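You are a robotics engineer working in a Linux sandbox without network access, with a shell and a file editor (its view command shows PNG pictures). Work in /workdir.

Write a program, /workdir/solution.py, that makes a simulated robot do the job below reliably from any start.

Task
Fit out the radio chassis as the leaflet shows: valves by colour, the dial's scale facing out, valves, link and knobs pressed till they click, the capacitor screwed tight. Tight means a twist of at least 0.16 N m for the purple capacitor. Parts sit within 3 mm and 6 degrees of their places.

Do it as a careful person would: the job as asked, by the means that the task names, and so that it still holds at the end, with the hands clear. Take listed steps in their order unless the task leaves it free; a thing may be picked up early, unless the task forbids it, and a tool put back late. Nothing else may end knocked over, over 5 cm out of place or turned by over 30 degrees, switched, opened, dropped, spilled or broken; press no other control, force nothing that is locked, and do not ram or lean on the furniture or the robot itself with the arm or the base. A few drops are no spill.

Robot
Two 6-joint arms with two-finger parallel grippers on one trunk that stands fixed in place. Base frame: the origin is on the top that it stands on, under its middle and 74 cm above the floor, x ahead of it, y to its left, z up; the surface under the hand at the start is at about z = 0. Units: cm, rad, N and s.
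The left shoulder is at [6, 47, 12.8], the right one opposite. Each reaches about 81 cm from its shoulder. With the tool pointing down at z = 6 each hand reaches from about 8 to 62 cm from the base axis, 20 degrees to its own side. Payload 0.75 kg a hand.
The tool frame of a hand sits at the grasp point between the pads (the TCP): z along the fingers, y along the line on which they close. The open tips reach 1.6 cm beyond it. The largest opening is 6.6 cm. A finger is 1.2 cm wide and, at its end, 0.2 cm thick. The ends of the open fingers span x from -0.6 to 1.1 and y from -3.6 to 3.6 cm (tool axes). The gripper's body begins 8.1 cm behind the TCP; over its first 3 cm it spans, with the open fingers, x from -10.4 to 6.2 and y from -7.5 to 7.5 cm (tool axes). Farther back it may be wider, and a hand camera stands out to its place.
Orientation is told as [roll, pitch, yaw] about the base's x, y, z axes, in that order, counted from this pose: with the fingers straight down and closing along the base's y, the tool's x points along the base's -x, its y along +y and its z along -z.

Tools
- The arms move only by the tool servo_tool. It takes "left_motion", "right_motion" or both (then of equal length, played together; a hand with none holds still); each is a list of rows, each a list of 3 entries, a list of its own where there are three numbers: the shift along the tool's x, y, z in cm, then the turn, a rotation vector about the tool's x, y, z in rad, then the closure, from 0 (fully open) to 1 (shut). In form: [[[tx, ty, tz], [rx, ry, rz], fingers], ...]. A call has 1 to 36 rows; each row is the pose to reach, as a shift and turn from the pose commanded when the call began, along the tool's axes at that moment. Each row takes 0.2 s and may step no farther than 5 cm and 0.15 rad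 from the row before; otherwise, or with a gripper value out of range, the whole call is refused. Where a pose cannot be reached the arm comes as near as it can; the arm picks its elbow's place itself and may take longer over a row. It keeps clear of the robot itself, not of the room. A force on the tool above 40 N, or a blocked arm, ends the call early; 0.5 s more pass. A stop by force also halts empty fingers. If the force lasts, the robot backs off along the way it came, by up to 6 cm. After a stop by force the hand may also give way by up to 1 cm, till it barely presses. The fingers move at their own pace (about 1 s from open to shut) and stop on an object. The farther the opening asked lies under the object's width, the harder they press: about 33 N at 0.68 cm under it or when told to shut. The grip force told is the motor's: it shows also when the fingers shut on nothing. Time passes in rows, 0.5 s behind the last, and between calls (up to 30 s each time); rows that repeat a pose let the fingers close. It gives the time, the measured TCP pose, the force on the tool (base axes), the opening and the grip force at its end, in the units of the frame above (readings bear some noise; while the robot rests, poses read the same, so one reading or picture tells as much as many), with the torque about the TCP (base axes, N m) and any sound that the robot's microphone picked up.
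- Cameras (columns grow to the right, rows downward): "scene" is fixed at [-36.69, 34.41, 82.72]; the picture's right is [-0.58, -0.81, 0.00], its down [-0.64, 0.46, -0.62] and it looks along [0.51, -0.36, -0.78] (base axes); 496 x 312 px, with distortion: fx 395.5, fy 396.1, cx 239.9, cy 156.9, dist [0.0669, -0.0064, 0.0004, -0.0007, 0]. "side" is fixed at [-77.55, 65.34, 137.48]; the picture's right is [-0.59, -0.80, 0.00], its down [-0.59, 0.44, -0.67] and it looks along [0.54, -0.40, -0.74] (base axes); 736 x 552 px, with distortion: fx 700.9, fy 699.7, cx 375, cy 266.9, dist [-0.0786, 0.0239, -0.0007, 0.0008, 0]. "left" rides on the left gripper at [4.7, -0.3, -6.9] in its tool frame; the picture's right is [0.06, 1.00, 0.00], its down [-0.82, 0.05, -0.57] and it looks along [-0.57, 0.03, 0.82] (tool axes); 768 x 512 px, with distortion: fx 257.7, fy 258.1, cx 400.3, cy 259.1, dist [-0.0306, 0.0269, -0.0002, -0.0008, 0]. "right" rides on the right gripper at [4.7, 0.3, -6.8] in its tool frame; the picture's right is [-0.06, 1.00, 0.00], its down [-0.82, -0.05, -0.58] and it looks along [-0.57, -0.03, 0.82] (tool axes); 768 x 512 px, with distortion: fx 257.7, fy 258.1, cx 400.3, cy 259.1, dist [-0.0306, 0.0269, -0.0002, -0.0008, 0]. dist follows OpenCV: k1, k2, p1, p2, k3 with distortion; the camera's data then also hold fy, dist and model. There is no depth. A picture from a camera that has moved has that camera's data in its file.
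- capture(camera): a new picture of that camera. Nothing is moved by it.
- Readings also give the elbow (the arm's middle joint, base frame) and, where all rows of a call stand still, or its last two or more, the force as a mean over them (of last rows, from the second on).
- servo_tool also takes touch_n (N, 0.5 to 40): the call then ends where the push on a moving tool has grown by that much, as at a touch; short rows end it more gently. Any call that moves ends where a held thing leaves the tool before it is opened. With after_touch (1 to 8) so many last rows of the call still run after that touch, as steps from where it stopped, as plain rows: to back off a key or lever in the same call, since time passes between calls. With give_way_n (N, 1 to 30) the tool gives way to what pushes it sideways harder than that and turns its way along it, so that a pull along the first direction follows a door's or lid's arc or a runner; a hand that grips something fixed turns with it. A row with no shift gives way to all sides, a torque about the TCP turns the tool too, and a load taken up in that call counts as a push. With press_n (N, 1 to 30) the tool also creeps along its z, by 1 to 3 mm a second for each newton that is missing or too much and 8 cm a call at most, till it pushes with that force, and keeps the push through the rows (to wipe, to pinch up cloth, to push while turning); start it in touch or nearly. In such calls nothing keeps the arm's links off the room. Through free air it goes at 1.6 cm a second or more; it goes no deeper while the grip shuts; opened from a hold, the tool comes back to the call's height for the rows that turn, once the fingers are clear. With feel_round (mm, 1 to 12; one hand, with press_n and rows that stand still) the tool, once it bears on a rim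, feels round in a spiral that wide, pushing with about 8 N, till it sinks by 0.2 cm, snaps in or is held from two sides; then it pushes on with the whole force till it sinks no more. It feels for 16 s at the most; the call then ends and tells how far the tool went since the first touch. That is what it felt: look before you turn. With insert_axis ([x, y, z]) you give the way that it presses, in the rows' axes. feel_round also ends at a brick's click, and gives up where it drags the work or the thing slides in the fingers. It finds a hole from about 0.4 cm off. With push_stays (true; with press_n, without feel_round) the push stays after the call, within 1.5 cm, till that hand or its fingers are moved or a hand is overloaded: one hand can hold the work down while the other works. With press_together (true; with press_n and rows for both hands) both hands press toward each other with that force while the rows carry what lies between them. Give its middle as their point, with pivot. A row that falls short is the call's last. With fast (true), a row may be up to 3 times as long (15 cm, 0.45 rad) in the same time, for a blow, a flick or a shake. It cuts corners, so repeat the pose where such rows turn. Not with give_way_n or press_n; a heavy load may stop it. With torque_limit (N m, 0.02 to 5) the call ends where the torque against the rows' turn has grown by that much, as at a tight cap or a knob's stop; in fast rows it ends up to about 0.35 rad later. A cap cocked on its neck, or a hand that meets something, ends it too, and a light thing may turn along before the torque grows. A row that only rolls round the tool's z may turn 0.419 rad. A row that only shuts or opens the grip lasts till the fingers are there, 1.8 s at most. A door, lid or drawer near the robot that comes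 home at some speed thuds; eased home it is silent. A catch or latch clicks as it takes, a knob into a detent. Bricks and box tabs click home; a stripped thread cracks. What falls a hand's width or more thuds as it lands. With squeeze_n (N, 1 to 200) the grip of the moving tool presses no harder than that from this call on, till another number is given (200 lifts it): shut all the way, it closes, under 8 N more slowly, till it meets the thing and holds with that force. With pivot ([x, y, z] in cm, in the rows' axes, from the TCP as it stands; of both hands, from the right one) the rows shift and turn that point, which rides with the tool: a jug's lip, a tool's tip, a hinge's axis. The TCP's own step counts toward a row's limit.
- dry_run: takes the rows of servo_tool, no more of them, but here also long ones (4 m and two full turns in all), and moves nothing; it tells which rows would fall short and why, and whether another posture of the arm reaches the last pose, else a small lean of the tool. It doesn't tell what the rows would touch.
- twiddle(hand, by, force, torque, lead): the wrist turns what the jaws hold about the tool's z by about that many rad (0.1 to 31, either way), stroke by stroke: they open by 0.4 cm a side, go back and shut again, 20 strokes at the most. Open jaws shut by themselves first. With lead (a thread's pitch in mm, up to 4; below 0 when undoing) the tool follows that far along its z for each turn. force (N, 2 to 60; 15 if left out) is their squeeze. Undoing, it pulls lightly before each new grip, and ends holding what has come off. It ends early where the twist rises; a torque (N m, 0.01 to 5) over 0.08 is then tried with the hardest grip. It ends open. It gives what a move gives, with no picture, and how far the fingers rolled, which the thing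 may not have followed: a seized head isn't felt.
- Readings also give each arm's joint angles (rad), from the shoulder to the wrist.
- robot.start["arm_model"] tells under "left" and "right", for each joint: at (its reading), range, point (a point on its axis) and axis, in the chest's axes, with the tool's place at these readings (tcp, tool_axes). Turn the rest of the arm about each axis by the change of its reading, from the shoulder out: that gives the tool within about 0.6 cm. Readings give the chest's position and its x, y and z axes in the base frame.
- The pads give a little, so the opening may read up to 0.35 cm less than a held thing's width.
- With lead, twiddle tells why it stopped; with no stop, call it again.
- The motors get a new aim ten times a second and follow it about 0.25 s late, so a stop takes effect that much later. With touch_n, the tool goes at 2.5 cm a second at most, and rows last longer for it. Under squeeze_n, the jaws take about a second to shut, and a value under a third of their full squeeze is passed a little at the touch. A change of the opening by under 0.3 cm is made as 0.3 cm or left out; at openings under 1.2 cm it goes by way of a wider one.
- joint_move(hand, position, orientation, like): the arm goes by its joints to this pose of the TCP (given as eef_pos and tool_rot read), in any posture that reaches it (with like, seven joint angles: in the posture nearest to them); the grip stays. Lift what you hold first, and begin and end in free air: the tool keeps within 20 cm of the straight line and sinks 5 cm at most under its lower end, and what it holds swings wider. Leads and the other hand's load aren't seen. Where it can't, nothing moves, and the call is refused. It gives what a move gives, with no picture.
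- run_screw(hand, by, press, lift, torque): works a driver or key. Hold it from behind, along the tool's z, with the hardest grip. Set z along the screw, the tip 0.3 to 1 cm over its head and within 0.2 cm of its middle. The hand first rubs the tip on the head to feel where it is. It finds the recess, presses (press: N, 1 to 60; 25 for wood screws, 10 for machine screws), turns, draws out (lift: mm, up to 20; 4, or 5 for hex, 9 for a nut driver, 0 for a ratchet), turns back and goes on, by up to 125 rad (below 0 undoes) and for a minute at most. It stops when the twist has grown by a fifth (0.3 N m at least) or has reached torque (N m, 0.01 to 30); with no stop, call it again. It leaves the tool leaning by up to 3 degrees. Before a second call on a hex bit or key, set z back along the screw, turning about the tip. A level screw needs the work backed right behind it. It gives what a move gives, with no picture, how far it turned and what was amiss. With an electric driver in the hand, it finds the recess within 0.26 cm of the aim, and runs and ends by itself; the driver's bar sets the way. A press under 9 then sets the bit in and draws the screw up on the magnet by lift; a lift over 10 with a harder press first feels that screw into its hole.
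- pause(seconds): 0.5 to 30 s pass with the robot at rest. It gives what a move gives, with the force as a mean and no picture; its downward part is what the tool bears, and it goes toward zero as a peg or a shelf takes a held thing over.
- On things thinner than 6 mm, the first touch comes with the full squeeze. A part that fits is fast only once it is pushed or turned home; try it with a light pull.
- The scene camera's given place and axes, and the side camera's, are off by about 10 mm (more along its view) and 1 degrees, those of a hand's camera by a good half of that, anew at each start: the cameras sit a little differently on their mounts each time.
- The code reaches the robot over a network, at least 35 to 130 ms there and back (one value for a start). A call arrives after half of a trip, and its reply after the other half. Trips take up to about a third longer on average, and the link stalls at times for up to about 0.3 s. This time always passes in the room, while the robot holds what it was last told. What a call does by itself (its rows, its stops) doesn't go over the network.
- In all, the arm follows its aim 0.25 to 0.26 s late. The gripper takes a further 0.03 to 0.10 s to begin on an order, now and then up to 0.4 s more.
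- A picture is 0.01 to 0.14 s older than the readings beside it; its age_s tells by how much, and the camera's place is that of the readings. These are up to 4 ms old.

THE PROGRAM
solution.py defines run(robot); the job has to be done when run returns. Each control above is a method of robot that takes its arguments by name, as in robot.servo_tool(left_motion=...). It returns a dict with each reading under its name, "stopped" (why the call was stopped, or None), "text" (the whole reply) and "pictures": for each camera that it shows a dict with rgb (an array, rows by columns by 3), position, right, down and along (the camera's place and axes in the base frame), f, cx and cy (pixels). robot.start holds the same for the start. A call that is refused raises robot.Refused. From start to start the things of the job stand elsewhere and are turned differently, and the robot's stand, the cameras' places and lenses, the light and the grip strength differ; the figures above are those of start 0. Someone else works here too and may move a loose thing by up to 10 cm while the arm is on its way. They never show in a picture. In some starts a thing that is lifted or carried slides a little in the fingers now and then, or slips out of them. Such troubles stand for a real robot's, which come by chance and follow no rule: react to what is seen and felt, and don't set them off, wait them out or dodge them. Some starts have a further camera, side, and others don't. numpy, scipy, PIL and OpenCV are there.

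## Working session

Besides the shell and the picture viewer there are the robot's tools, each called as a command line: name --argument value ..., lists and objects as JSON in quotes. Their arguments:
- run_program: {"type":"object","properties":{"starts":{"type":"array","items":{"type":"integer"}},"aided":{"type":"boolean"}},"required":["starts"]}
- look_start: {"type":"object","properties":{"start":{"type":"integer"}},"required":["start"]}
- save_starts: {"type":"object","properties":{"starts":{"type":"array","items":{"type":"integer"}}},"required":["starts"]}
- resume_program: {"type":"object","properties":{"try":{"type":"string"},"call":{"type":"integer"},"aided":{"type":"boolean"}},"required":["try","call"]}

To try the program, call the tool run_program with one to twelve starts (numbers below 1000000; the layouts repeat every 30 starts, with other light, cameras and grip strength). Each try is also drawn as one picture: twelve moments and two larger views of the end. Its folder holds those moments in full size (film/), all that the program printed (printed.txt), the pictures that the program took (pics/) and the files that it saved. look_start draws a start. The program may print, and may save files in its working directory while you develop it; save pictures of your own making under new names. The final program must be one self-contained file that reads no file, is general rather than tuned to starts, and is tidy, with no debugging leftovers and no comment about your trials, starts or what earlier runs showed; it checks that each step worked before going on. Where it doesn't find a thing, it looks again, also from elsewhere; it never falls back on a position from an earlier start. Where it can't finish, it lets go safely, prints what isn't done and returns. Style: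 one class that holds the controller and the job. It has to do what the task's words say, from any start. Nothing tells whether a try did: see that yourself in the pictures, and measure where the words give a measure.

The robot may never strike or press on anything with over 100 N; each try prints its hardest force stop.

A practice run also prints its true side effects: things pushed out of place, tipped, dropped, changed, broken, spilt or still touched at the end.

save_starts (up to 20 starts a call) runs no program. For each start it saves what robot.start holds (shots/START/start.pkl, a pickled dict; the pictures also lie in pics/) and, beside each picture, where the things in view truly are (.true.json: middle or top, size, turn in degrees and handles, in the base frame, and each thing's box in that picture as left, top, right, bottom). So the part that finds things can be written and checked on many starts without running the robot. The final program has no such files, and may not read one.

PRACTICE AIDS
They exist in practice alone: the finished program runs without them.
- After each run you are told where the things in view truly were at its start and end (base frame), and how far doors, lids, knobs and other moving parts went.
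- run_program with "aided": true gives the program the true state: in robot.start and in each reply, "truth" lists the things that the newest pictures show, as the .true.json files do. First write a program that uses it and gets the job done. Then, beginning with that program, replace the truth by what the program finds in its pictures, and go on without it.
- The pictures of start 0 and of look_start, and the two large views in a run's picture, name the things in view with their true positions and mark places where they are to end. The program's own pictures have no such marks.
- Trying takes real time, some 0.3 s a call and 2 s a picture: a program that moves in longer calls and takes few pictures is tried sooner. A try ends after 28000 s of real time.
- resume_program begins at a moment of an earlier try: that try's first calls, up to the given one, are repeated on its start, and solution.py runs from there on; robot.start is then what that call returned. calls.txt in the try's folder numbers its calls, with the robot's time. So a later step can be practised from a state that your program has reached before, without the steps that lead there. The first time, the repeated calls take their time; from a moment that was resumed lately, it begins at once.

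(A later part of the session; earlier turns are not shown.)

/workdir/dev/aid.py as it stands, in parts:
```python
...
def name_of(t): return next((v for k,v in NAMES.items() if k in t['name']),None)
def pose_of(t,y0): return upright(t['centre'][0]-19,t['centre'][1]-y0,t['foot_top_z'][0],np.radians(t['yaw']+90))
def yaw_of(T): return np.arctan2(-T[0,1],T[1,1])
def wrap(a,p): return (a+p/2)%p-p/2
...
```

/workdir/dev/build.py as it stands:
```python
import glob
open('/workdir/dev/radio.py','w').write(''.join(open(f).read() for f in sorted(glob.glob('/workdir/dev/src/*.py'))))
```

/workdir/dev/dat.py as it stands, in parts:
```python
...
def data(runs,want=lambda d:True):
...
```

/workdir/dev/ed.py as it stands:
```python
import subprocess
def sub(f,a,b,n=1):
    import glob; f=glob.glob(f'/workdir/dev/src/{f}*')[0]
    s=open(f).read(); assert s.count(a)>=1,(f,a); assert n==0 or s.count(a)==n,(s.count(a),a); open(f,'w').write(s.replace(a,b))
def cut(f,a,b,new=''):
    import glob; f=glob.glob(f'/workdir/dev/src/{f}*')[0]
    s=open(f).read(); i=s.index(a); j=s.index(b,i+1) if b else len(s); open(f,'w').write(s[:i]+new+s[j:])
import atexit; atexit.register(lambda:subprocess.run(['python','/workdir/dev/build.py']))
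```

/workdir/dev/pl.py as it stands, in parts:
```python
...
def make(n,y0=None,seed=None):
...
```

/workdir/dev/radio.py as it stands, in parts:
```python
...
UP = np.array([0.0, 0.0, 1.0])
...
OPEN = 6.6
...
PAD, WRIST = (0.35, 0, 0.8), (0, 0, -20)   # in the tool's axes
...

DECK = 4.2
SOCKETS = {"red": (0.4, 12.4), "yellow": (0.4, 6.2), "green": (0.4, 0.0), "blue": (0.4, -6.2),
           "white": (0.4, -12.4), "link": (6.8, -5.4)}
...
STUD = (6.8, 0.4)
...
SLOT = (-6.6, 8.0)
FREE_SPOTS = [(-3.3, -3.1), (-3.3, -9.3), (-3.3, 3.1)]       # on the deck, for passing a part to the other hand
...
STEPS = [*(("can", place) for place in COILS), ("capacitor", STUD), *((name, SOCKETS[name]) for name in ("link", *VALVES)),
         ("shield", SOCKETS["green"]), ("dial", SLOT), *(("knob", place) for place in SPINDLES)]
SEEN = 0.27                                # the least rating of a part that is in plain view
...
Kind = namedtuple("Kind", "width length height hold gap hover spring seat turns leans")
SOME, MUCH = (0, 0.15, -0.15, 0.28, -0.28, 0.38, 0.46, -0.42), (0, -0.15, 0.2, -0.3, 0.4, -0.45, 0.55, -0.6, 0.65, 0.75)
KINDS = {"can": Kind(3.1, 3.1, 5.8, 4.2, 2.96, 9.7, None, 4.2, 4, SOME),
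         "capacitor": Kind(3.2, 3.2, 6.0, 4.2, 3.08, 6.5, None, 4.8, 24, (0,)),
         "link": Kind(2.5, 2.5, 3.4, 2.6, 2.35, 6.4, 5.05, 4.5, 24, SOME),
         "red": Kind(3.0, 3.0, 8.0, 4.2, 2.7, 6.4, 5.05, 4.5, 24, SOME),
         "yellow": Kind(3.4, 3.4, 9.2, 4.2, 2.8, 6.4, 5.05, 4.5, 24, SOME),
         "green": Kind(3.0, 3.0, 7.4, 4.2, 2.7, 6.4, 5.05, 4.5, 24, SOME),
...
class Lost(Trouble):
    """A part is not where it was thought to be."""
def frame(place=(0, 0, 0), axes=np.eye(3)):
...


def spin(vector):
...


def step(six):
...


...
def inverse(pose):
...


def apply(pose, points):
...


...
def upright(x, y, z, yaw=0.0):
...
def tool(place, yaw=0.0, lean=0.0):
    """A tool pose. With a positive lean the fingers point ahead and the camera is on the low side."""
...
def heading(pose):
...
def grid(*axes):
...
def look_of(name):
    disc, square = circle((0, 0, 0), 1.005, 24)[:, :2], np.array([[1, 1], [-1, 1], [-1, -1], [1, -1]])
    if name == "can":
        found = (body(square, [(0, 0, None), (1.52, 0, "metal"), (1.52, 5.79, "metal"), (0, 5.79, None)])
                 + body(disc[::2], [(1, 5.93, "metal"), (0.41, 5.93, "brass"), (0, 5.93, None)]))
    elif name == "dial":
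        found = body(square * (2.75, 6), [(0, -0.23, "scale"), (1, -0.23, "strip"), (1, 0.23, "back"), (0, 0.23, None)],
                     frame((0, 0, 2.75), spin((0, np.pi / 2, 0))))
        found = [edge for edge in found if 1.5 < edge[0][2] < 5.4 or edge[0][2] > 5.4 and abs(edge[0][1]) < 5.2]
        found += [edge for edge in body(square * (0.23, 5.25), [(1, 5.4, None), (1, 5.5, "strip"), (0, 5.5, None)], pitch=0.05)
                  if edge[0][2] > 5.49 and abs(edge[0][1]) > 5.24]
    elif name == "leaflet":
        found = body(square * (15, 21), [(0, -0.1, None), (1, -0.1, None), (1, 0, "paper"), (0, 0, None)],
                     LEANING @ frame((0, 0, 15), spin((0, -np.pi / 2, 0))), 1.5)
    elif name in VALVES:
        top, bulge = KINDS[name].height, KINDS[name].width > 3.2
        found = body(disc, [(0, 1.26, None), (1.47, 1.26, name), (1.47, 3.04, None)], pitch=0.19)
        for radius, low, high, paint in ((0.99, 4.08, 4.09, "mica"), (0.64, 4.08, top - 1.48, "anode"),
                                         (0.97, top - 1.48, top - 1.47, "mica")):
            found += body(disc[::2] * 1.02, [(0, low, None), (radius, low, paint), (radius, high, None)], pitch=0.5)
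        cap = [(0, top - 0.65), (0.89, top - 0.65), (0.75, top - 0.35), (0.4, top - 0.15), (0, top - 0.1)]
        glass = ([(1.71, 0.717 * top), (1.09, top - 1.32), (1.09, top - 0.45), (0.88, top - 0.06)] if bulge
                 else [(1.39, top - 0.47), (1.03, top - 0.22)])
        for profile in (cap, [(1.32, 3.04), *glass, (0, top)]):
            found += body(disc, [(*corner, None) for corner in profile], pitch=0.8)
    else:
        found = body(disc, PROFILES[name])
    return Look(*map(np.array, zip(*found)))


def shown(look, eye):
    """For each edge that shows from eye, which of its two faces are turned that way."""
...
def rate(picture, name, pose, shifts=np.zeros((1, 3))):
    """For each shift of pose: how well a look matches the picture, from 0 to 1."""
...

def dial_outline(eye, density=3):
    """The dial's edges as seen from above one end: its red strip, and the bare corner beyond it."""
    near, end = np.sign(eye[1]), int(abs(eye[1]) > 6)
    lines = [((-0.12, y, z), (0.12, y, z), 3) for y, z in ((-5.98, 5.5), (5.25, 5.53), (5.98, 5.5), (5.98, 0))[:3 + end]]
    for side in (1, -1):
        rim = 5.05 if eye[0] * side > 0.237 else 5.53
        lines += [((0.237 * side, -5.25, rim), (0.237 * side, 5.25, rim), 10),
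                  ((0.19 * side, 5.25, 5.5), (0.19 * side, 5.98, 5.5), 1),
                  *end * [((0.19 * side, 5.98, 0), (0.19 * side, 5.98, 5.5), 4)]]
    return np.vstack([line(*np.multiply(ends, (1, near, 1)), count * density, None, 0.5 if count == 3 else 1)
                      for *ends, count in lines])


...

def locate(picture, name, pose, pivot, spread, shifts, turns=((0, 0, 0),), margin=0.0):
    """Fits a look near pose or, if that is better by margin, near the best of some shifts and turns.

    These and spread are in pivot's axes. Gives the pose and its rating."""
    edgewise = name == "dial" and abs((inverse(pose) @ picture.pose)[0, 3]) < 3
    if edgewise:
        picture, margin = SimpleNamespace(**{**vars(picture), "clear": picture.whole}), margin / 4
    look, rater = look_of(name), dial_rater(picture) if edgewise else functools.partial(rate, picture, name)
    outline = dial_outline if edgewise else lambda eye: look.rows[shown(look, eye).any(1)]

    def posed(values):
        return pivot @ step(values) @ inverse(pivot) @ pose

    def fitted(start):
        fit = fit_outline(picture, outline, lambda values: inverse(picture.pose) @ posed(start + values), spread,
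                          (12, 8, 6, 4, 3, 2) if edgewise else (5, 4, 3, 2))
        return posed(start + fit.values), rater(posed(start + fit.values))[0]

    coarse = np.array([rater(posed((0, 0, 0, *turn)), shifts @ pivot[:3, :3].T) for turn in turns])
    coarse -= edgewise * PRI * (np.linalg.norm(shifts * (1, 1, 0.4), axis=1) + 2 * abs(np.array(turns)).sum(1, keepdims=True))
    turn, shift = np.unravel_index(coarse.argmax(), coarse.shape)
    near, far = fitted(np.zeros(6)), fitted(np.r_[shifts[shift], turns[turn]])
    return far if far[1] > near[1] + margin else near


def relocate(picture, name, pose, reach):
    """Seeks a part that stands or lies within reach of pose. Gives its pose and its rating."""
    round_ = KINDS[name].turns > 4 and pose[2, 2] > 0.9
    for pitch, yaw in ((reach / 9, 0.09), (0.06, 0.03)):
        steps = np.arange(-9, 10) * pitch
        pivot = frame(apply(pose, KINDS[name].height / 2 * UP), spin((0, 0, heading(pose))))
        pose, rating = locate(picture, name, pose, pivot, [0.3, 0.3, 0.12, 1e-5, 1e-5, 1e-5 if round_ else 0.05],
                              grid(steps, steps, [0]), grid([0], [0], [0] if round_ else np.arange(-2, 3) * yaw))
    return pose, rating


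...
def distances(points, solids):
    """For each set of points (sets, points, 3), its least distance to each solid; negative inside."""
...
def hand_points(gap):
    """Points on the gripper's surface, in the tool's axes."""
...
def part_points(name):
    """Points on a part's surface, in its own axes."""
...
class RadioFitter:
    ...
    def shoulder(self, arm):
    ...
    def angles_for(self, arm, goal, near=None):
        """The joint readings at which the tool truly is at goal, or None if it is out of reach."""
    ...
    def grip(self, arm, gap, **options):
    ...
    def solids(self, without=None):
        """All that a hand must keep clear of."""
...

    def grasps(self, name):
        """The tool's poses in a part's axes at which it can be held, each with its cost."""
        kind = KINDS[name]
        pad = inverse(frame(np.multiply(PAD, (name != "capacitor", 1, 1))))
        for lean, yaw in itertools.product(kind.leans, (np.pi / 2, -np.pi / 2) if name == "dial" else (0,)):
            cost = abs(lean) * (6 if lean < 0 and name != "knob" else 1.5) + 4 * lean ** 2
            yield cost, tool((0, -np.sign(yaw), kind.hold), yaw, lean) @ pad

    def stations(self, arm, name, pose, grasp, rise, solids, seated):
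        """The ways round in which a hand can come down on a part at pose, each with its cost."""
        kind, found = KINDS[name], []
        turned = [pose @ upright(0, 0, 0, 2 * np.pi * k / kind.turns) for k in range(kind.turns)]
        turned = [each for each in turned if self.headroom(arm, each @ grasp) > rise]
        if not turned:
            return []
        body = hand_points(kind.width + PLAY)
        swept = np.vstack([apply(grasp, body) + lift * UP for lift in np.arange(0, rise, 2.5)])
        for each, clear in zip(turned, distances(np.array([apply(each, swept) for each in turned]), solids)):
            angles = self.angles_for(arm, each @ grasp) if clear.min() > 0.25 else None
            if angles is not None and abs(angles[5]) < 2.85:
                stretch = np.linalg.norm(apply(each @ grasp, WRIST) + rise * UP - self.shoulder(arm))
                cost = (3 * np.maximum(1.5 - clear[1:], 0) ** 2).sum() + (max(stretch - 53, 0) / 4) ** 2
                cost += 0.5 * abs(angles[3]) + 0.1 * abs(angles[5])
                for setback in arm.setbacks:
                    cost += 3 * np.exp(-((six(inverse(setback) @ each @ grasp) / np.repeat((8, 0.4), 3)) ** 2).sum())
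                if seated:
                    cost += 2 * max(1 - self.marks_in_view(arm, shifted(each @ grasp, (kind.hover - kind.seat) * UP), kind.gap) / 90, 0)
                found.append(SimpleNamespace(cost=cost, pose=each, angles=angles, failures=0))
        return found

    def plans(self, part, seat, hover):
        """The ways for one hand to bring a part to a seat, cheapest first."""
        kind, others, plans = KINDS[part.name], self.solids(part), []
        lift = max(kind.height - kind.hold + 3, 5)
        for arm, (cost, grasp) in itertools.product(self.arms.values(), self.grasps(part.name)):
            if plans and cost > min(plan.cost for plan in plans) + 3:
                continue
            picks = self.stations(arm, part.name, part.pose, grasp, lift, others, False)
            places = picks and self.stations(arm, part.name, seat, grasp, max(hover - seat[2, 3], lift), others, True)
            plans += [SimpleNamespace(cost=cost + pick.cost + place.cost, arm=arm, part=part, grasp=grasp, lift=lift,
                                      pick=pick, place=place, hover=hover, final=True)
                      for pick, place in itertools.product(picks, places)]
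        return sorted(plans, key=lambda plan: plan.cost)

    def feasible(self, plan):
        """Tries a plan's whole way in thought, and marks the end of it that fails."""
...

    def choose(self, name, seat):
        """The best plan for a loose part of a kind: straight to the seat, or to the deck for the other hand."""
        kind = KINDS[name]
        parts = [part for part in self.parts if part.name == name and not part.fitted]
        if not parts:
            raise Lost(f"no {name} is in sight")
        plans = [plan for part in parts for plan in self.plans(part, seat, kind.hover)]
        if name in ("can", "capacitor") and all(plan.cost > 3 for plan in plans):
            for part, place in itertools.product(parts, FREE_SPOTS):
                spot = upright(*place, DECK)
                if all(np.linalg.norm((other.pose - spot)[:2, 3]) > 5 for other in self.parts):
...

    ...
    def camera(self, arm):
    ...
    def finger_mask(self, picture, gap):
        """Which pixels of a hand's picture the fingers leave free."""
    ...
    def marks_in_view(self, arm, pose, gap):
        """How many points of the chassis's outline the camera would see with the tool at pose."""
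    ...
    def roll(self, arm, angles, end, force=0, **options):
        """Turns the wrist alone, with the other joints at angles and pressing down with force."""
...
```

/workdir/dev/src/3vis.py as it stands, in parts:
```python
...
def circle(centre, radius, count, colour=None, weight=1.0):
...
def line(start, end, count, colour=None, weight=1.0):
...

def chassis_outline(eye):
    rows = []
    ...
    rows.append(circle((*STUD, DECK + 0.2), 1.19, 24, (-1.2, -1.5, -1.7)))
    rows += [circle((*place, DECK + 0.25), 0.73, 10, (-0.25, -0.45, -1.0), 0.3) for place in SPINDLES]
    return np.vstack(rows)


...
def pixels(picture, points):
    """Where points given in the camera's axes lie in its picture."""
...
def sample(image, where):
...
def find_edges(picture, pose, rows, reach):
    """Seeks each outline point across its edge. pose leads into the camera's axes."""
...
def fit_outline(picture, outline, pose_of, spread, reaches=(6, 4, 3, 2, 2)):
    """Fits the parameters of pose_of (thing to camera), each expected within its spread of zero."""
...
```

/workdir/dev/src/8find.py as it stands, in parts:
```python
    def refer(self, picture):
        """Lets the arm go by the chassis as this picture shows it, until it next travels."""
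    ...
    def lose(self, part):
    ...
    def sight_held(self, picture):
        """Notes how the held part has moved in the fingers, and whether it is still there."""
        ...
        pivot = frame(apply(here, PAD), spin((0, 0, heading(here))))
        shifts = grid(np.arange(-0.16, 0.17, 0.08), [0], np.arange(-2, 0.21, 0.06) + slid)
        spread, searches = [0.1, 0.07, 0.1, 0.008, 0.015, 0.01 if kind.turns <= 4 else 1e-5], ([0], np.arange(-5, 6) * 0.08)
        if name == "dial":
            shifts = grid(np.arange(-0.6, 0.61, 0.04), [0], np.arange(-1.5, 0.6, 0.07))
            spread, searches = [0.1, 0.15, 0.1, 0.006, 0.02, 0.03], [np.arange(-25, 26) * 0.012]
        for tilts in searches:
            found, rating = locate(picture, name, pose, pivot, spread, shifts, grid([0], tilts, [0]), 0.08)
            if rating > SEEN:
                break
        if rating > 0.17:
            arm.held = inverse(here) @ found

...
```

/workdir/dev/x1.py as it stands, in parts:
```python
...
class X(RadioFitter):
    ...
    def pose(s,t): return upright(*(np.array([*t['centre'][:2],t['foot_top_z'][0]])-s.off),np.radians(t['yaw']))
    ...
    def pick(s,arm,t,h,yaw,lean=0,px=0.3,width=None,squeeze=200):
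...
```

```bash
cd /workdir/dev; python - <<'E'
from ed import *
sub('1head','"capacitor": Kind(3.2, 3.2, 6.0, 4.2, 3.08, 6.5, None, 4.8, 24, (0,)),','"capacitor": Kind(3.2, 3.2, 6.0, 4.2, 3.08, 6.5, None, 4.8, 24, SOME),')
cut('6plan','    def grasps(','    def stations(','''    def grasps(self, name, final):
        """The tool's poses in a part's axes at which it can be held, each with its cost."""
        kind = KINDS[name]
        if name == "capacitor" and final:
            yield 0, tool((0, 0, kind.hold + PAD[2]))
            return
        for lean, yaw in itertools.product(kind.leans, (np.pi / 2, -np.pi / 2) if name == "dial" else (0,)):
            cost = abs(lean) * (6 if lean < 0 and name != "knob" else 1.5) + 4 * lean ** 2
            yield cost, tool((0, -np.sign(yaw), kind.hold), yaw, lean) @ inverse(frame(PAD))

''')
sub('6plan','def plans(self, part, seat, hover):','def plans(self, part, seat, final=True):')
sub('6plan','''        lift = max(kind.height - kind.hold + 3, 5)
''','''        lift, hover = max(kind.height - kind.hold + 3, 5), kind.hover if final else DECK + 2.8
''')
sub('6plan','self.grasps(part.name))','self.grasps(part.name, final))')
sub('6plan','hover=hover, final=True)','hover=hover, final=final)')
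cut('6plan','    def choose(',None,'''    def options(self, name, parts, seat):
        """Plans from best to worst: straight to the seat or, if that is awkward, to the deck for a new grip."""
        plans = sorted((plan for part in parts for plan in self.plans(part, seat)), key=lambda plan: plan.cost)
        yield from (plan for plan in plans if plan.cost <= 3)
        plans = [plan for plan in plans if plan.cost > 3]
        for part, place in itertools.product(parts, FREE_SPOTS if name in ("can", "capacitor") else []):
            spot = upright(*place, DECK)
            if all(np.linalg.norm((other.pose - spot)[:2, 3]) > 5 for other in self.parts):
                onward = self.plans(SimpleNamespace(name=name, pose=spot), seat)
                for plan in onward and self.plans(part, spot, final=False):
                    plan.cost += onward[0].cost + 1.5
                    plans.append(plan)
        yield from sorted(plans, key=lambda plan: plan.cost)

    def choose(self, name, seat):
        """The best plan that works for a loose part of a kind."""
        parts = [part for part in self.parts if part.name == name and not part.fitted]
        for plan in self.options(name, parts, seat):
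            if self.feasible(plan):
                plan.pick, plan.seat = plan.pick.pose, plan.place.pose
                return plan
        for part in parts:
            self.lose(part)
        raise Lost(f"no hand can bring the {name} to its place" if parts else f"no {name} is in sight")

''')
E
cat > c59.py <<'E'
from pl import *
for n,y0 in ((29,5),(19,0),(27,0),(23,10),(15,5),(3,10)):
  for seed in (1,2):
    s=make(n,y0,seed); seat=upright(*STUD,4.8); t=time.time()
    parts=[p for p in s.parts if p.name=='capacitor']; out=[]
    for plan in s.options('capacitor',parts,seat):
        if plan.pick.failures>2 or plan.place.failures>2: continue
        ok=s.feasible(plan); out.append(f"{plan.arm.hand[0]}{'' if plan.final else '*'} {np.arcsin(-plan.grasp[2,0]):.2f} {np.degrees(heading(plan.pick.pose@plan.grasp)):.0f} c{plan.cost:.1f} {ok}")
        if len(out)>5: break
    print(n,out,round(time.time()-t,1))
E
python c59.py
```

```text
29 ['r* -0.00 -5 c2.9 True', 'r* -0.15 -5 c2.9 True', 'r* -0.00 -5 c2.9 True', 'r* -0.00 -5 c2.9 True', 'r* -0.15 -5 c2.9 True', 'r* -0.15 -5 c2.9 True'] 1.6
29 ['r* 0.15 -95 c2.6 True', 'r* 0.15 -95 c2.6 True', 'r* 0.15 -95 c2.6 True', 'r* 0.28 160 c2.6 True', 'r* 0.28 160 c2.7 True', 'r* 0.28 160 c2.7 True'] 1.7
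19 ['r -0.00 59 c0.6 True', 'r -0.00 59 c0.6 True', 'r -0.00 59 c0.6 True', 'r -0.00 -31 c0.7 True', 'r -0.00 -31 c0.7 True', 'r -0.00 -31 c0.7 True'] 0.3
19 ['r -0.00 59 c0.5 True', 'r -0.00 59 c0.5 True', 'r -0.00 59 c0.5 True', 'r -0.00 -31 c0.6 True', 'r -0.00 -31 c0.6 True', 'r -0.00 -31 c0.6 True'] 0.3
27 ['r -0.00 24 c0.5 True', 'r -0.00 24 c0.5 True', 'r -0.00 24 c0.5 True', 'r -0.00 9 c0.5 True', 'r -0.00 39 c0.5 True', 'r -0.00 9 c0.5 True'] 0.3
27 ['r -0.00 24 c0.6 True', 'r -0.00 24 c0.6 True', 'r -0.00 39 c0.7 True', 'r -0.00 39 c0.7 True', 'r -0.00 24 c0.7 True', 'r -0.00 9 c0.7 True'] 0.3
23 ['r* -0.00 54 c1.6 True', 'r* -0.00 69 c1.6 True', 'r* -0.00 54 c1.6 True', 'r* -0.00 69 c1.6 True', 'r* -0.00 54 c1.6 True', 'r* -0.00 39 c1.6 True'] 1.7
23 ['r* -0.00 54 c1.7 True', 'r* -0.00 69 c1.7 True', 'r* -0.00 54 c1.7 True', 'r* -0.00 54 c1.7 True', 'r* -0.00 39 c1.7 True', 'r* -0.00 69 c1.7 True'] 1.6
15 ['r* -0.00 29 c1.8 True', 'r* -0.00 14 c1.8 True', 'r* -0.00 29 c1.8 True', 'r* -0.00 14 c1.8 True', 'r* -0.00 29 c1.8 True', 'r* -0.00 14 c1.8 True'] 1.9
15 ['r* 0.15 14 c1.9 True', 'r* 0.15 29 c1.9 True', 'r* 0.15 14 c1.9 True', 'r* 0.15 14 c1.9 True', 'r* 0.15 29 c1.9 True', 'r* 0.15 29 c2.0 True'] 1.9
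3 ['r* -0.00 -1 c1.6 True', 'r* -0.00 74 c1.6 True', 'r* -0.00 -1 c1.6 True', 'r* -0.00 -1 c1.6 True', 'r* -0.00 -16 c1.6 True', 'r* -0.00 74 c1.6 True'] 1.6
3 ['r* -0.00 -1 c1.6 True', 'r* -0.00 -1 c1.6 True', 'r* -0.00 74 c1.6 True', 'r* -0.00 74 c1.6 True', 'r* -0.00 -1 c1.6 True', 'r* -0.00 -16 c1.6 True'] 1.6
```

```bash
cd /workdir/dev; cat > wv.py <<'E'
from pl import *
from scipy.spatial import cKDTree
res={}
S={}
for n,y0,leans in ((2,0,(0.1,0.2,0.4)),(29,5,(0.3,0.6)),(3,10,(0.5,0.75))):
    s=make(n,y0); s.parts=[SimpleNamespace(name=nm,pose=upright(*pl,KINDS[nm].seat),fitted=True) for nm,pl in STEPS[:10]]
    H=np.vstack([apply(tool((-6.6,7,z+4.1),np.pi/2,l)@inverse(frame(PAD)),hand_points(1.8)) for l in leans for z in (4.2,8.5,13)])
    S[y0]=(s,cKDTree(H),s.solids())
body=hand_points(OPEN); dial=upright(*SLOT,7.6); pts=np.vstack([apply(upright(*SLOT,z),part_points('dial')) for z in (4.2,8.5)])
for x,y,z,yaw,lean in grid(np.arange(-26,-9,3.),np.arange(16,33,3.),(8,12,16,20),(-1.8,-1.5,-1.2,-.9,-.6,-.3),(-.3,0,.3,.6,.9)):
    T=tool((x,y,z),yaw,lean); s,tree,sol=S[0]; a=s.arms['left']; cam=T@s.camera(a)
    if 'mask' not in globals(): mask=s.finger_mask(a.picture,OPEN)
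    P=apply(inverse(cam),pts); v=(sample(mask,pixels(a.picture,P))*(P[:,2]>1)).mean()
    if v<0.99: continue
    d=cam[:3,3]-apply(dial,2.75*UP); face=-d[0]/np.linalg.norm(d)
    if face<0.4: continue
    for y0,(s,tree,sol) in S.items():
        a=s.arms['left']; B=apply(T,body); c1=tree.query(B)[0].min(); c2=distances(B[None],sol).min(); ang=s.angles_for(a,T)
        if ang is None or c1<4 or c2<2: continue
        w=np.linalg.norm((apply(T,WRIST)-s.shoulder(a))[:2]); m=s.marks_in_view(a,T,OPEN)
        res.setdefault((x,y,z,round(yaw,1),lean),{})[y0]=(face/np.linalg.norm(d)*257,face,c1,c2,w,m,ang[3],ang[4])
for need in ({0},{0,5},{0,5,10}):
    print(need); ok=[(k,v) for k,v in res.items() if need<=set(v) and min(x[4] for y0,x in v.items() if y0 in need)>15]
    for k,v in sorted(ok,key=lambda e:-e[1][0][0])[:10]: print('  ',np.array(k),np.array(v[max(need)]))
E
python wv.py
```

```text
{0}
   [-20.   16.    8.   -0.3   0.6] [  9.94   0.9    4.7    9.    32.87 231.    -0.62   1.2 ]
   [-17.   16.    8.   -0.6   0.9] [  9.64   0.81   6.56   9.    27.87 269.    -1.05   1.13]
   [-17.   16.   12.   -0.6   0.9] [  9.6    0.81   6.56   9.    27.87 312.    -0.99   1.21]
   [-20.   16.    8.   -0.6   0.6] [  9.34   0.85   5.04   9.    29.52 332.    -0.72   1.03]
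   [-23.   16.    8.   -0.3   0.6] [  9.1    0.92   6.92   9.    34.59 244.    -0.59   1.25]
   [-20.   16.    8.   -0.6   0.9] [  9.08   0.85   8.81   9.    29.78 291.    -0.99   1.18]
   [-20.   16.   12.   -0.6   0.9] [  9.05   0.85   8.85   9.    29.78 307.    -0.95   1.27]
   [-23.   16.    8.   -0.6   0.3] [  9.05   0.88   4.18   9.    31.39 342.    -0.35   1.01]
   [-20.   16.   12.   -0.6   0.6] [  8.99   0.84   5.18   9.    29.52 314.    -0.67   1.15]
   [-17.   16.   16.   -0.6   0.9] [  8.96   0.78   5.59   9.    27.87 322.    -0.95   1.29]
{0, 5}
   [-20.   16.    8.   -0.3   0.6] [  9.94   0.9    6.26   9.    28.8  228.    -0.6    1.21]
   [-17.   16.    8.   -0.6   0.9] [  9.64   0.81   7.32   9.    24.09 267.    -0.98   1.18]
   [-17.   16.   12.   -0.6   0.9] [  9.6    0.81   7.27   9.    24.09 309.    -0.93   1.28]
   [-20.   16.    8.   -0.6   0.6] [  9.34   0.85   6.3    9.    25.52 332.    -0.69   1.07]
   [-23.   16.    8.   -0.3   0.6] [  9.1    0.92   8.07   9.    30.75 242.    -0.57   1.26]
   [-20.   16.    8.   -0.6   0.9] [  9.08   0.85   9.99   9.    26.29 289.    -0.93   1.24]
   [-20.   16.   12.   -0.6   0.9] [  9.05   0.85  10.01   9.    26.29 304.    -0.89   1.33]
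   [-23.   16.    8.   -0.6   0.3] [  9.05   0.88   5.03   9.    27.1  342.    -0.35   1.02]
   [-20.   16.   12.   -0.6   0.6] [  8.99   0.84   6.29   9.    25.52 315.    -0.65   1.2 ]
   [-17.   16.   16.   -0.6   0.9] [  8.96   0.78   6.95   9.    24.09 322.    -0.9    1.38]
{0, 10, 5}
   [-20.   16.    8.   -0.3   0.6] [  9.94   0.9    7.58   9.    25.05 230.    -0.55   1.25]
   [-17.   16.    8.   -0.6   0.9] [  9.64   0.81   8.65   5.6   20.83 269.    -0.88   1.26]
   [-17.   16.   12.   -0.6   0.9] [  9.6    0.81   8.66   5.6   20.83 310.    -0.85   1.39]
   [-20.   16.    8.   -0.6   0.6] [  9.34   0.85   7.2    9.    21.9  332.    -0.65   1.14]
   [-23.   16.    8.   -0.3   0.6] [  9.1    0.92   9.39   9.    27.26 242.    -0.52   1.29]
   [-20.   16.    8.   -0.6   0.9] [  9.08   0.85  11.05   7.27  23.33 289.    -0.83   1.31]
   [-20.   16.   12.   -0.6   0.9] [  9.05   0.85  11.06   7.35  23.33 305.    -0.81   1.43]
   [-23.   16.    8.   -0.6   0.3] [  9.05   0.88   6.26   9.    23.08 342.    -0.34   1.06]
   [-20.   16.   12.   -0.6   0.6] [  8.99   0.84   7.24   9.    21.9  313.    -0.61   1.28]
   [-17.   16.   16.   -0.6   0.9] [  8.96   0.78   8.39   6.43  20.83 322.    -0.83   1.5 ]
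```

```bash
cd /workdir/dev; python - <<'E'
from ed import *
cut('3w','def dial_outline','def locate(','')
cut('3w','def locate(','def relocate(','''def locate(picture, name, pose, pivot, spread, shifts, turns=((0, 0, 0),), margin=0.0):
    """Fits a look near pose or, if that is better by margin, near the best of some shifts and turns.

    These and spread are in pivot's axes. Gives the pose and its rating."""
    look, reaches = look_of(name), (5, 4, 3, 2)
    if name == "dial":
        picture, reaches = SimpleNamespace(**{**vars(picture), "clear": picture.whole}), (8, 6, *reaches)

    def posed(values):
        return pivot @ step(values) @ inverse(pivot) @ pose

    def fitted(start):
        fit = fit_outline(picture, lambda eye: look.rows[shown(look, eye).any(1)],
                          lambda values: inverse(picture.pose) @ posed(start + values), spread, reaches)
        return posed(start + fit.values), rate(picture, name, posed(start + fit.values))[0]

    coarse = np.array([rate(picture, name, posed((0, 0, 0, *turn)), shifts @ pivot[:3, :3].T) for turn in turns])
    turn, shift = np.unravel_index(coarse.argmax(), coarse.shape)
    near, far = fitted(np.zeros(6)), fitted(np.r_[shifts[shift], turns[turn]])
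    return far if far[1] > near[1] + margin else near


''')
cut('3w','        found = body(square * (2.75, 6)','    elif name == "leaflet"','''        plate = body(square * (2.75, 5.98), [(0, -0.19, "scale"), (1, -0.19, None), (1, 0.19, "back"), (0, 0.19, None)],
                     frame((0, 0, 2.75), spin((0, np.pi / 2, 0))), 0.3)
        strip = [(0, 5.05, None), (1, 5.05, "strip"), (1, 5.53, "strip"), (0, 5.53, None)]
        found = ([edge for edge in plate if edge[0][2] > 1.5 and abs(edge[0][1]) > 5.25]
                 + [edge for edge in body(square * (0.237, 5.25), strip) if abs(edge[0][1]) < 5.24]
                 + [edge for edge in body(square * (0.237, 5.25), strip, pitch=0.05) if abs(edge[0][1]) > 5.24 and edge[0][2] > 5.52])
''')
cut('8find','        shifts = grid(np.arange(-0.16','        if rating > 0.17','''        shifts = grid(np.arange(-0.16, 0.17, 0.08), [0], np.arange(-2, 0.21, 0.06) + slid)
        spread = [0.1, 0.07, 0.1, 0.008, 0.015, 0.01 if kind.turns <= 4 else 1e-5]
        if name == "dial":
            found, rating = locate(picture, name, pose, pivot, [0.001, 0.1, 0.001, 0.006, 1e-5, 0.02],
                                   grid([0], np.arange(-0.2, 0.21, 0.02), [0]), grid([0], [0], np.arange(-3, 4) * 0.01), 0.03)
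        for tilts in ([0], np.arange(-0.4, 0.41, 0.08))[:2 * (name != "dial")]:
            found, rating = locate(picture, name, pose, pivot, spread, shifts, grid([0], tilts, [0]), 0.08)
            if rating > SEEN:
                break
''')
sub('3vis','''    rows += [circle((*place, DECK + 0.25)''','''    corners = np.array([[1, 1, 1], [-1, 1, 1], [-1, -1, 1], [1, -1, 1]]) * (9.5 - RIM, 16 - RIM, DECK - RIM)
    for start, end in zip(corners, np.roll(corners, -1, 0)):
        out, way = np.cross(end - start, UP), (end - start) / np.linalg.norm(end - start)
        if (eye - start) @ out < 0:
            rim = np.cross(way, eye - start)
            rows.append(line(*(np.array([start, end]) + RIM * rim / np.linalg.norm(rim) - INSET * out / np.linalg.norm(out)), 24, (0.65, 0.9, 1.05), EW))
    rows += [circle((*place, DECK + 0.25)''')
sub('3vis','def chassis_outline','RIM, INSET, EW = 0.3, 0.0, 0.5\n\n\ndef chassis_outline')
E
cat > de.py <<'E'
from dat import *
R=[]
E=[((-9.5,16),(-9.5,-16)),((-9.5,-16),(9.5,-16)),((9.5,-16),(9.5,16)),((9.5,16),(-9.5,16))]
for p in data('018_start62,018_start45,018_start41,018_start19,018_start51,018_start55,018_start50,018_start53',lambda d:d['tag'] in('over','home') and d['name'] not in('dial','knob')):
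    eye=p.pose[:3,3]
    for k,(a,b) in enumerate(E):
        rows=line((*a,DECK),(*b,DECK),60); inward=np.cross(UP,rows[0,3:6]); d=(eye-rows[0,:3])@inward
        if d<0.5: continue
        into=inverse(p.pose); found,across,seen,good=find_edges(p,into,rows,5)
        good&=(apply(into,rows[:,:3])[:,2]>2)&(np.linalg.norm(rows[:,:3]-eye,axis=1)<28)
        if good.sum()<8: continue
        at=pixels(p,apply(into,rows[:,:3])); sc=((pixels(p,apply(into,rows[:,:3]+0.1*inward))-at)*across).sum(1)/0.1
        off=((found-at)*across).sum(1)/sc; R.append((k,np.arctan2(d,eye[2]-DECK),np.median(off[good])))
R=np.array(R)
for k in range(4):
    print(k,[(round(a,1),int(m.sum()),np.median(R[m,2]).round(2)) for a in np.arange(0,1.2,.2) for m in [(R[:,0]==k)&(R[:,1]>=a)&(R[:,1]<a+.2)] if m.sum()>3])
E
python de.py | sed 's/np.float64//g'
```

```text
0 [((0.2), 41, (0.12)), ((0.4), 93, (0.16)), ((0.6), 81, (0.18)), ((0.8), 34, (0.2))]
1 [((0.2), 4, (0.06)), ((0.4), 11, (0.15)), ((0.6), 26, (0.16)), ((0.8), 88, (0.17)), ((1.0), 7, (0.21))]
2 [((0.0), 37, (0.01)), ((0.2), 84, (0.05)), ((0.4), 65, (0.09)), ((0.6), 69, (0.11)), ((0.8), 20, (0.12))]
3 [((0.2), 6, (0.04)), ((0.4), 12, (0.05)), ((0.6), 13, (0.25)), ((0.8), 25, (0.23)), ((1.0), 13, (0.24))]
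```

```bash
cd /workdir/dev; python - <<'E'
from ed import *
sub('3vis','RIM, INSET, EW = 0.3,','RIM, INSET, EW = 0.27,')
E
cat > rf.py <<'E'
"""re-refer logged 'over' pictures, then sight the held part; error in chassis axes"""
from dat import *
import os
for k,v in eval(os.environ.get('P','{}')).items(): setattr(radio,k,v)
class G(F):
    def where(s,arm): return arm.p.pose@inverse(arm.cam)
    def gap(s,arm): return arm.g
s=G(); R={}; cnt={}
for p in data(sys.argv[1],lambda d:d['tag']=='over' and d['name'] in sys.argv[2].split(',')):
    cnt[p.run,p.name]=cnt.get((p.run,p.name),0)+1
    if cnt[p.run,p.name]>6 or p.run=='018_start33' and p.n>640: continue
    c=[t for t in p.truth if name_of(t)==p.name]
    if not c: continue
    t=min(c,key=lambda t:np.linalg.norm((pose_of(t,p.y0)-p.guess)[:3,3])); C=np.array(t['centre'])-(19,p.y0,0); C[2]=np.mean(t['foot_top_z'])
    if p.name=='dial' and t['tilt']>1: continue
    a=p.arm; a.p=p; a.g=p.gap; a.local=np.eye(4); s.parts=[SimpleNamespace(name=n,pose=q) for n,q,f in p.parts]
    a.part=min((q for q in s.parts if q.name==p.name),key=lambda q:q.pose[2,3]); a.held=a.taken=inverse(s.where(a))@p.guess
    ok=s.refer(p); T=s.where(a)
    if p.name=='dial': g=T@a.held; a.held=inverse(T)@upright(g[0,3],C[1],C[2]-2.75,heading(g))
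    s.sight_held(p); q=T@a.held; d=C-apply(q,KINDS[p.name].height/2*UP); dy=np.degrees(wrap(np.radians(t['yaw']+90)-yaw_of(q),np.pi/2)) if KINDS[p.name].turns<5 else 0
    R.setdefault(p.name,[]).append([*d,dy,ok,rate(p,p.name,q)[0]])
    if len(sys.argv)>3: print(p.run,p.n,d,round(dy,1),ok,ok and p.fit.hits,round(rate(p,p.name,q)[0],2))
for k,v in R.items(): v=np.array(v); print(k,len(v),'mean',v.mean(0),'std',v.std(0)[:4],'max',abs(v).max(0)[:4])
E
(for e in 0 1; do P="dict(EW=$e)" python rf.py 018 dial,knob,can,white,capacitor,shield > /tmp/rf$e.txt & done; wait); cat /tmp/rf0.txt; echo; cat /tmp/rf1.txt
```

```text
can 60 mean [ 0.02  0.   -0.09 -0.13  1.    0.53] std [0.05 0.06 0.1  0.44] max [0.12 0.14 0.35 1.31]
capacitor 25 mean [ 0.04 -0.   -0.08  0.    1.    0.47] std [0.04 0.03 0.05 0.  ] max [0.12 0.07 0.17 0.  ]
white 19 mean [0.06 0.01 0.1  0.   1.   0.46] std [0.07 0.07 0.08 0.  ] max [0.2  0.15 0.33 0.  ]
shield 19 mean [ 0.07 -0.02  0.09  0.    1.    0.38] std [0.08 0.09 0.12 0.  ] max [0.21 0.17 0.34 0.  ]
dial 19 mean [ 0.1  -0.   -0.    0.13  1.    0.33] std [0.08 0.   0.   0.38] max [0.2  0.   0.   1.05]
knob 39 mean [0.04 0.   0.04 0.   1.   0.42] std [0.04 0.06 0.08 0.  ] max [0.12 0.13 0.17 0.  ]

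can 60 mean [-0.    0.02 -0.1  -0.09  1.    0.53] std [0.04 0.06 0.08 0.44] max [0.11 0.15 0.35 1.28]
capacitor 25 mean [ 0.03 -0.   -0.06  0.    1.    0.47] std [0.03 0.03 0.04 0.  ] max [0.07 0.07 0.18 0.  ]
white 19 mean [ 0.04 -0.02  0.06  0.    1.    0.46] std [0.06 0.07 0.09 0.  ] max [0.16 0.15 0.33 0.  ]
shield 19 mean [ 0.01 -0.01  0.04  0.    1.    0.38] std [0.07 0.07 0.13 0.  ] max [0.15 0.13 0.33 0.  ]
dial 19 mean [ 0.1  -0.   -0.    0.27  1.    0.33] std [0.07 0.   0.   0.37] max [0.21 0.   0.   1.09]
knob 39 mean [ 0.04 -0.    0.    0.    1.    0.42] std [0.04 0.05 0.06 0.  ] max [0.12 0.1  0.12 0.  ]
```

```bash
cd /workdir/dev; python - <<'E'
from ed import *
sub('3vis','RIM, INSET, EW = 0.27, 0.0, 0.5\n\n\n','')
cut('3vis','    corners = np.array([[1, 1, 1]','    rows += [circle((*place, DECK + 0.25)','''    corners = np.array([[1, 1, 1], [-1, 1, 1], [-1, -1, 1], [1, -1, 1]]) * (np.array([9.5, 16, DECK]) - ROUNDING)
    for ends in np.stack([corners, np.roll(corners, -1, 0)], 1):
        rim = np.cross(ends[1] - ends[0], eye - ends[0])
        if rim[2] > 0:
            rows.append(line(*(ends + ROUNDING * rim / np.linalg.norm(rim)), 24, (0.65, 0.9, 1.05)))
''')
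sub('1head','DECK = 4.2\n',"DECK, ROUNDING = 4.2, 0.27                 # the deck's height, and the radius of its edges\n")
E
cat > hm.py <<'E'
from dat import *
class G(F):
    def where(s,arm): return arm.p.pose@inverse(arm.cam)
s=G()
for p in data('015,016,018',lambda d:d['tag'] in('home','slot') and d['name']=='dial'):
    t=[t for t in p.truth if name_of(t)=='dial'][0]
    if t['tilt']>1 or t['foot_top_z'][0]>4.4: continue
    a=p.arm; a.p=p; a.local=np.eye(4); a.part=None; s.parts=[SimpleNamespace(name=n,pose=q) for n,q,f in p.parts]; ok=s.refer(p)
    g=pose_of(t,p.y0); q,r=locate(p,'dial',g,g@frame(5.5*UP),[.2,.1,.1,1e-5,.006,.02],grid(np.arange(-.3,.3,.02),[0],[0]))
    print(p.run,p.n,p.tag,ok and p.fit.hits,t['centre'],apply(q,5.5*UP),apply(q,0*UP)[0].round(2),round(np.degrees(heading(q)),1),round(r,2),'cam off',(inverse(q)@p.pose)[0,3].round(2))
E
python hm.py
```

```text
015_start10 550 home 42 [12.4, 8.0, 7.0] [-6.73  8.07  9.58] -6.73 -0.6 0.5 cam off 0.14
015_start16 465 home 38 [12.3, 7.9, 7.0] [-6.74  7.95  9.73] -6.74 -0.3 0.55 cam off -0.08
015_start19 475 home 44 [12.4, 7.9, 7.0] [-6.76  7.88  9.76] -6.76 -0.3 0.41 cam off -0.89
015_start23 543 home 69 [12.4, 18.0, 7.0] [-6.62  7.95  9.69] -6.62 0.2 0.39 cam off 0.82
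015_start27 439 home 36 [12.4, 7.9, 7.0] [-6.71  7.99  9.65] -6.71 -0.2 0.44 cam off 0.08
015_start3 509 home 44 [12.4, 18.0, 7.0] [-6.68  8.    9.66] -6.68 -0.0 0.41 cam off 0.14
015_start4 478 home 41 [12.4, 7.9, 7.0] [-6.72  8.01  9.65] -6.72 -0.2 0.43 cam off -0.63
015_start7 485 home 54 [12.4, 7.9, 7.0] [-6.71  8.03  9.63] -6.71 -0.0 0.46 cam off 0.05
015_start8 455 home 54 [12.4, 7.9, 7.0] [-6.71  8.02  9.65] -6.72 0.0 0.43 cam off -0.25
016_start30 492 home 41 [12.3, 7.9, 7.0] [-6.77  7.9   9.72] -6.77 -0.2 0.4 cam off 0.81
016_start31 674 home 35 [12.4, 7.9, 7.0] [-6.67  8.04  9.64] -6.67 -0.3 0.48 cam off 0.28
016_start35 521 home 33 [12.4, 7.9, 7.0] [-6.76  7.91  9.69] -6.76 -0.1 0.65 cam off -0.03
016_start36 486 home 43 [12.4, 7.9, 7.0] [-6.69  8.04  9.62] -6.69 -0.3 0.45 cam off -0.6
016_start39 453 home 46 [12.5, 8.0, 7.0] [-6.6   7.98  9.7 ] -6.6 -0.2 0.42 cam off -0.51
016_start42 470 home 39 [12.4, 7.9, 7.0] [-6.7   7.93  9.71] -6.7 -0.0 0.56 cam off 0.15
016_start44 494 home 52 [12.4, 7.9, 7.0] [-6.75  7.95  9.64] -6.76 -0.4 0.37 cam off -0.23
016_start47 495 home 46 [12.4, 7.9, 7.0] [-6.64  8.01  9.71] -6.65 0.2 0.5 cam off 0.08
018_start19 510 slot 46 [12.4, 7.9, 7.0] [-6.7   8.    9.86] -6.69 0.3 0.31 cam off -0.9
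018_start19 513 home 49 [12.4, 7.9, 7.0] [-6.67  8.    9.7 ] -6.66 0.2 0.36 cam off -0.83
018_start41 488 slot 47 [12.4, 7.9, 7.1] [-6.72  8.03  9.84] -6.72 -0.3 0.32 cam off -0.67
018_start41 491 home 47 [12.4, 7.9, 7.0] [-6.66  8.07  9.67] -6.67 0.0 0.38 cam off -0.56
018_start45 535 slot 50 [12.3, 13.0, 7.0] [-6.68  7.91  9.79] -6.66 0.2 0.37 cam off -0.71
018_start45 538 home 44 [12.3, 13.0, 7.0] [-6.63  8.04  9.71] -6.62 0.2 0.36 cam off -0.59
018_start51 548 home 41 [12.4, 7.9, 7.0] [-6.63  8.01  9.8 ] -6.63 0.1 0.29 cam off 0.36
018_start53 640 slot 57 [12.3, 18.0, 7.0] [-6.77  7.96  9.79] -6.76 0.0 0.33 cam off -0.56
018_start53 643 home 52 [12.3, 18.0, 7.0] [-6.7   7.88  9.76] -6.69 0.1 0.43 cam off -0.83
018_start55 500 home 47 [12.4, 7.9, 7.0] [-6.7   8.08  9.63] -6.68 -0.1 0.47 cam off 0.21
018_start62 472 slot 45 [12.4, 7.9, 7.1] [-6.65  8.03  9.76] -6.64 -0.3 0.34 cam off 0.33
018_start62 475 home 43 [12.4, 7.9, 7.0] [-6.63  8.04  9.81] -6.62 -0.6 0.33 cam off 0.42
```

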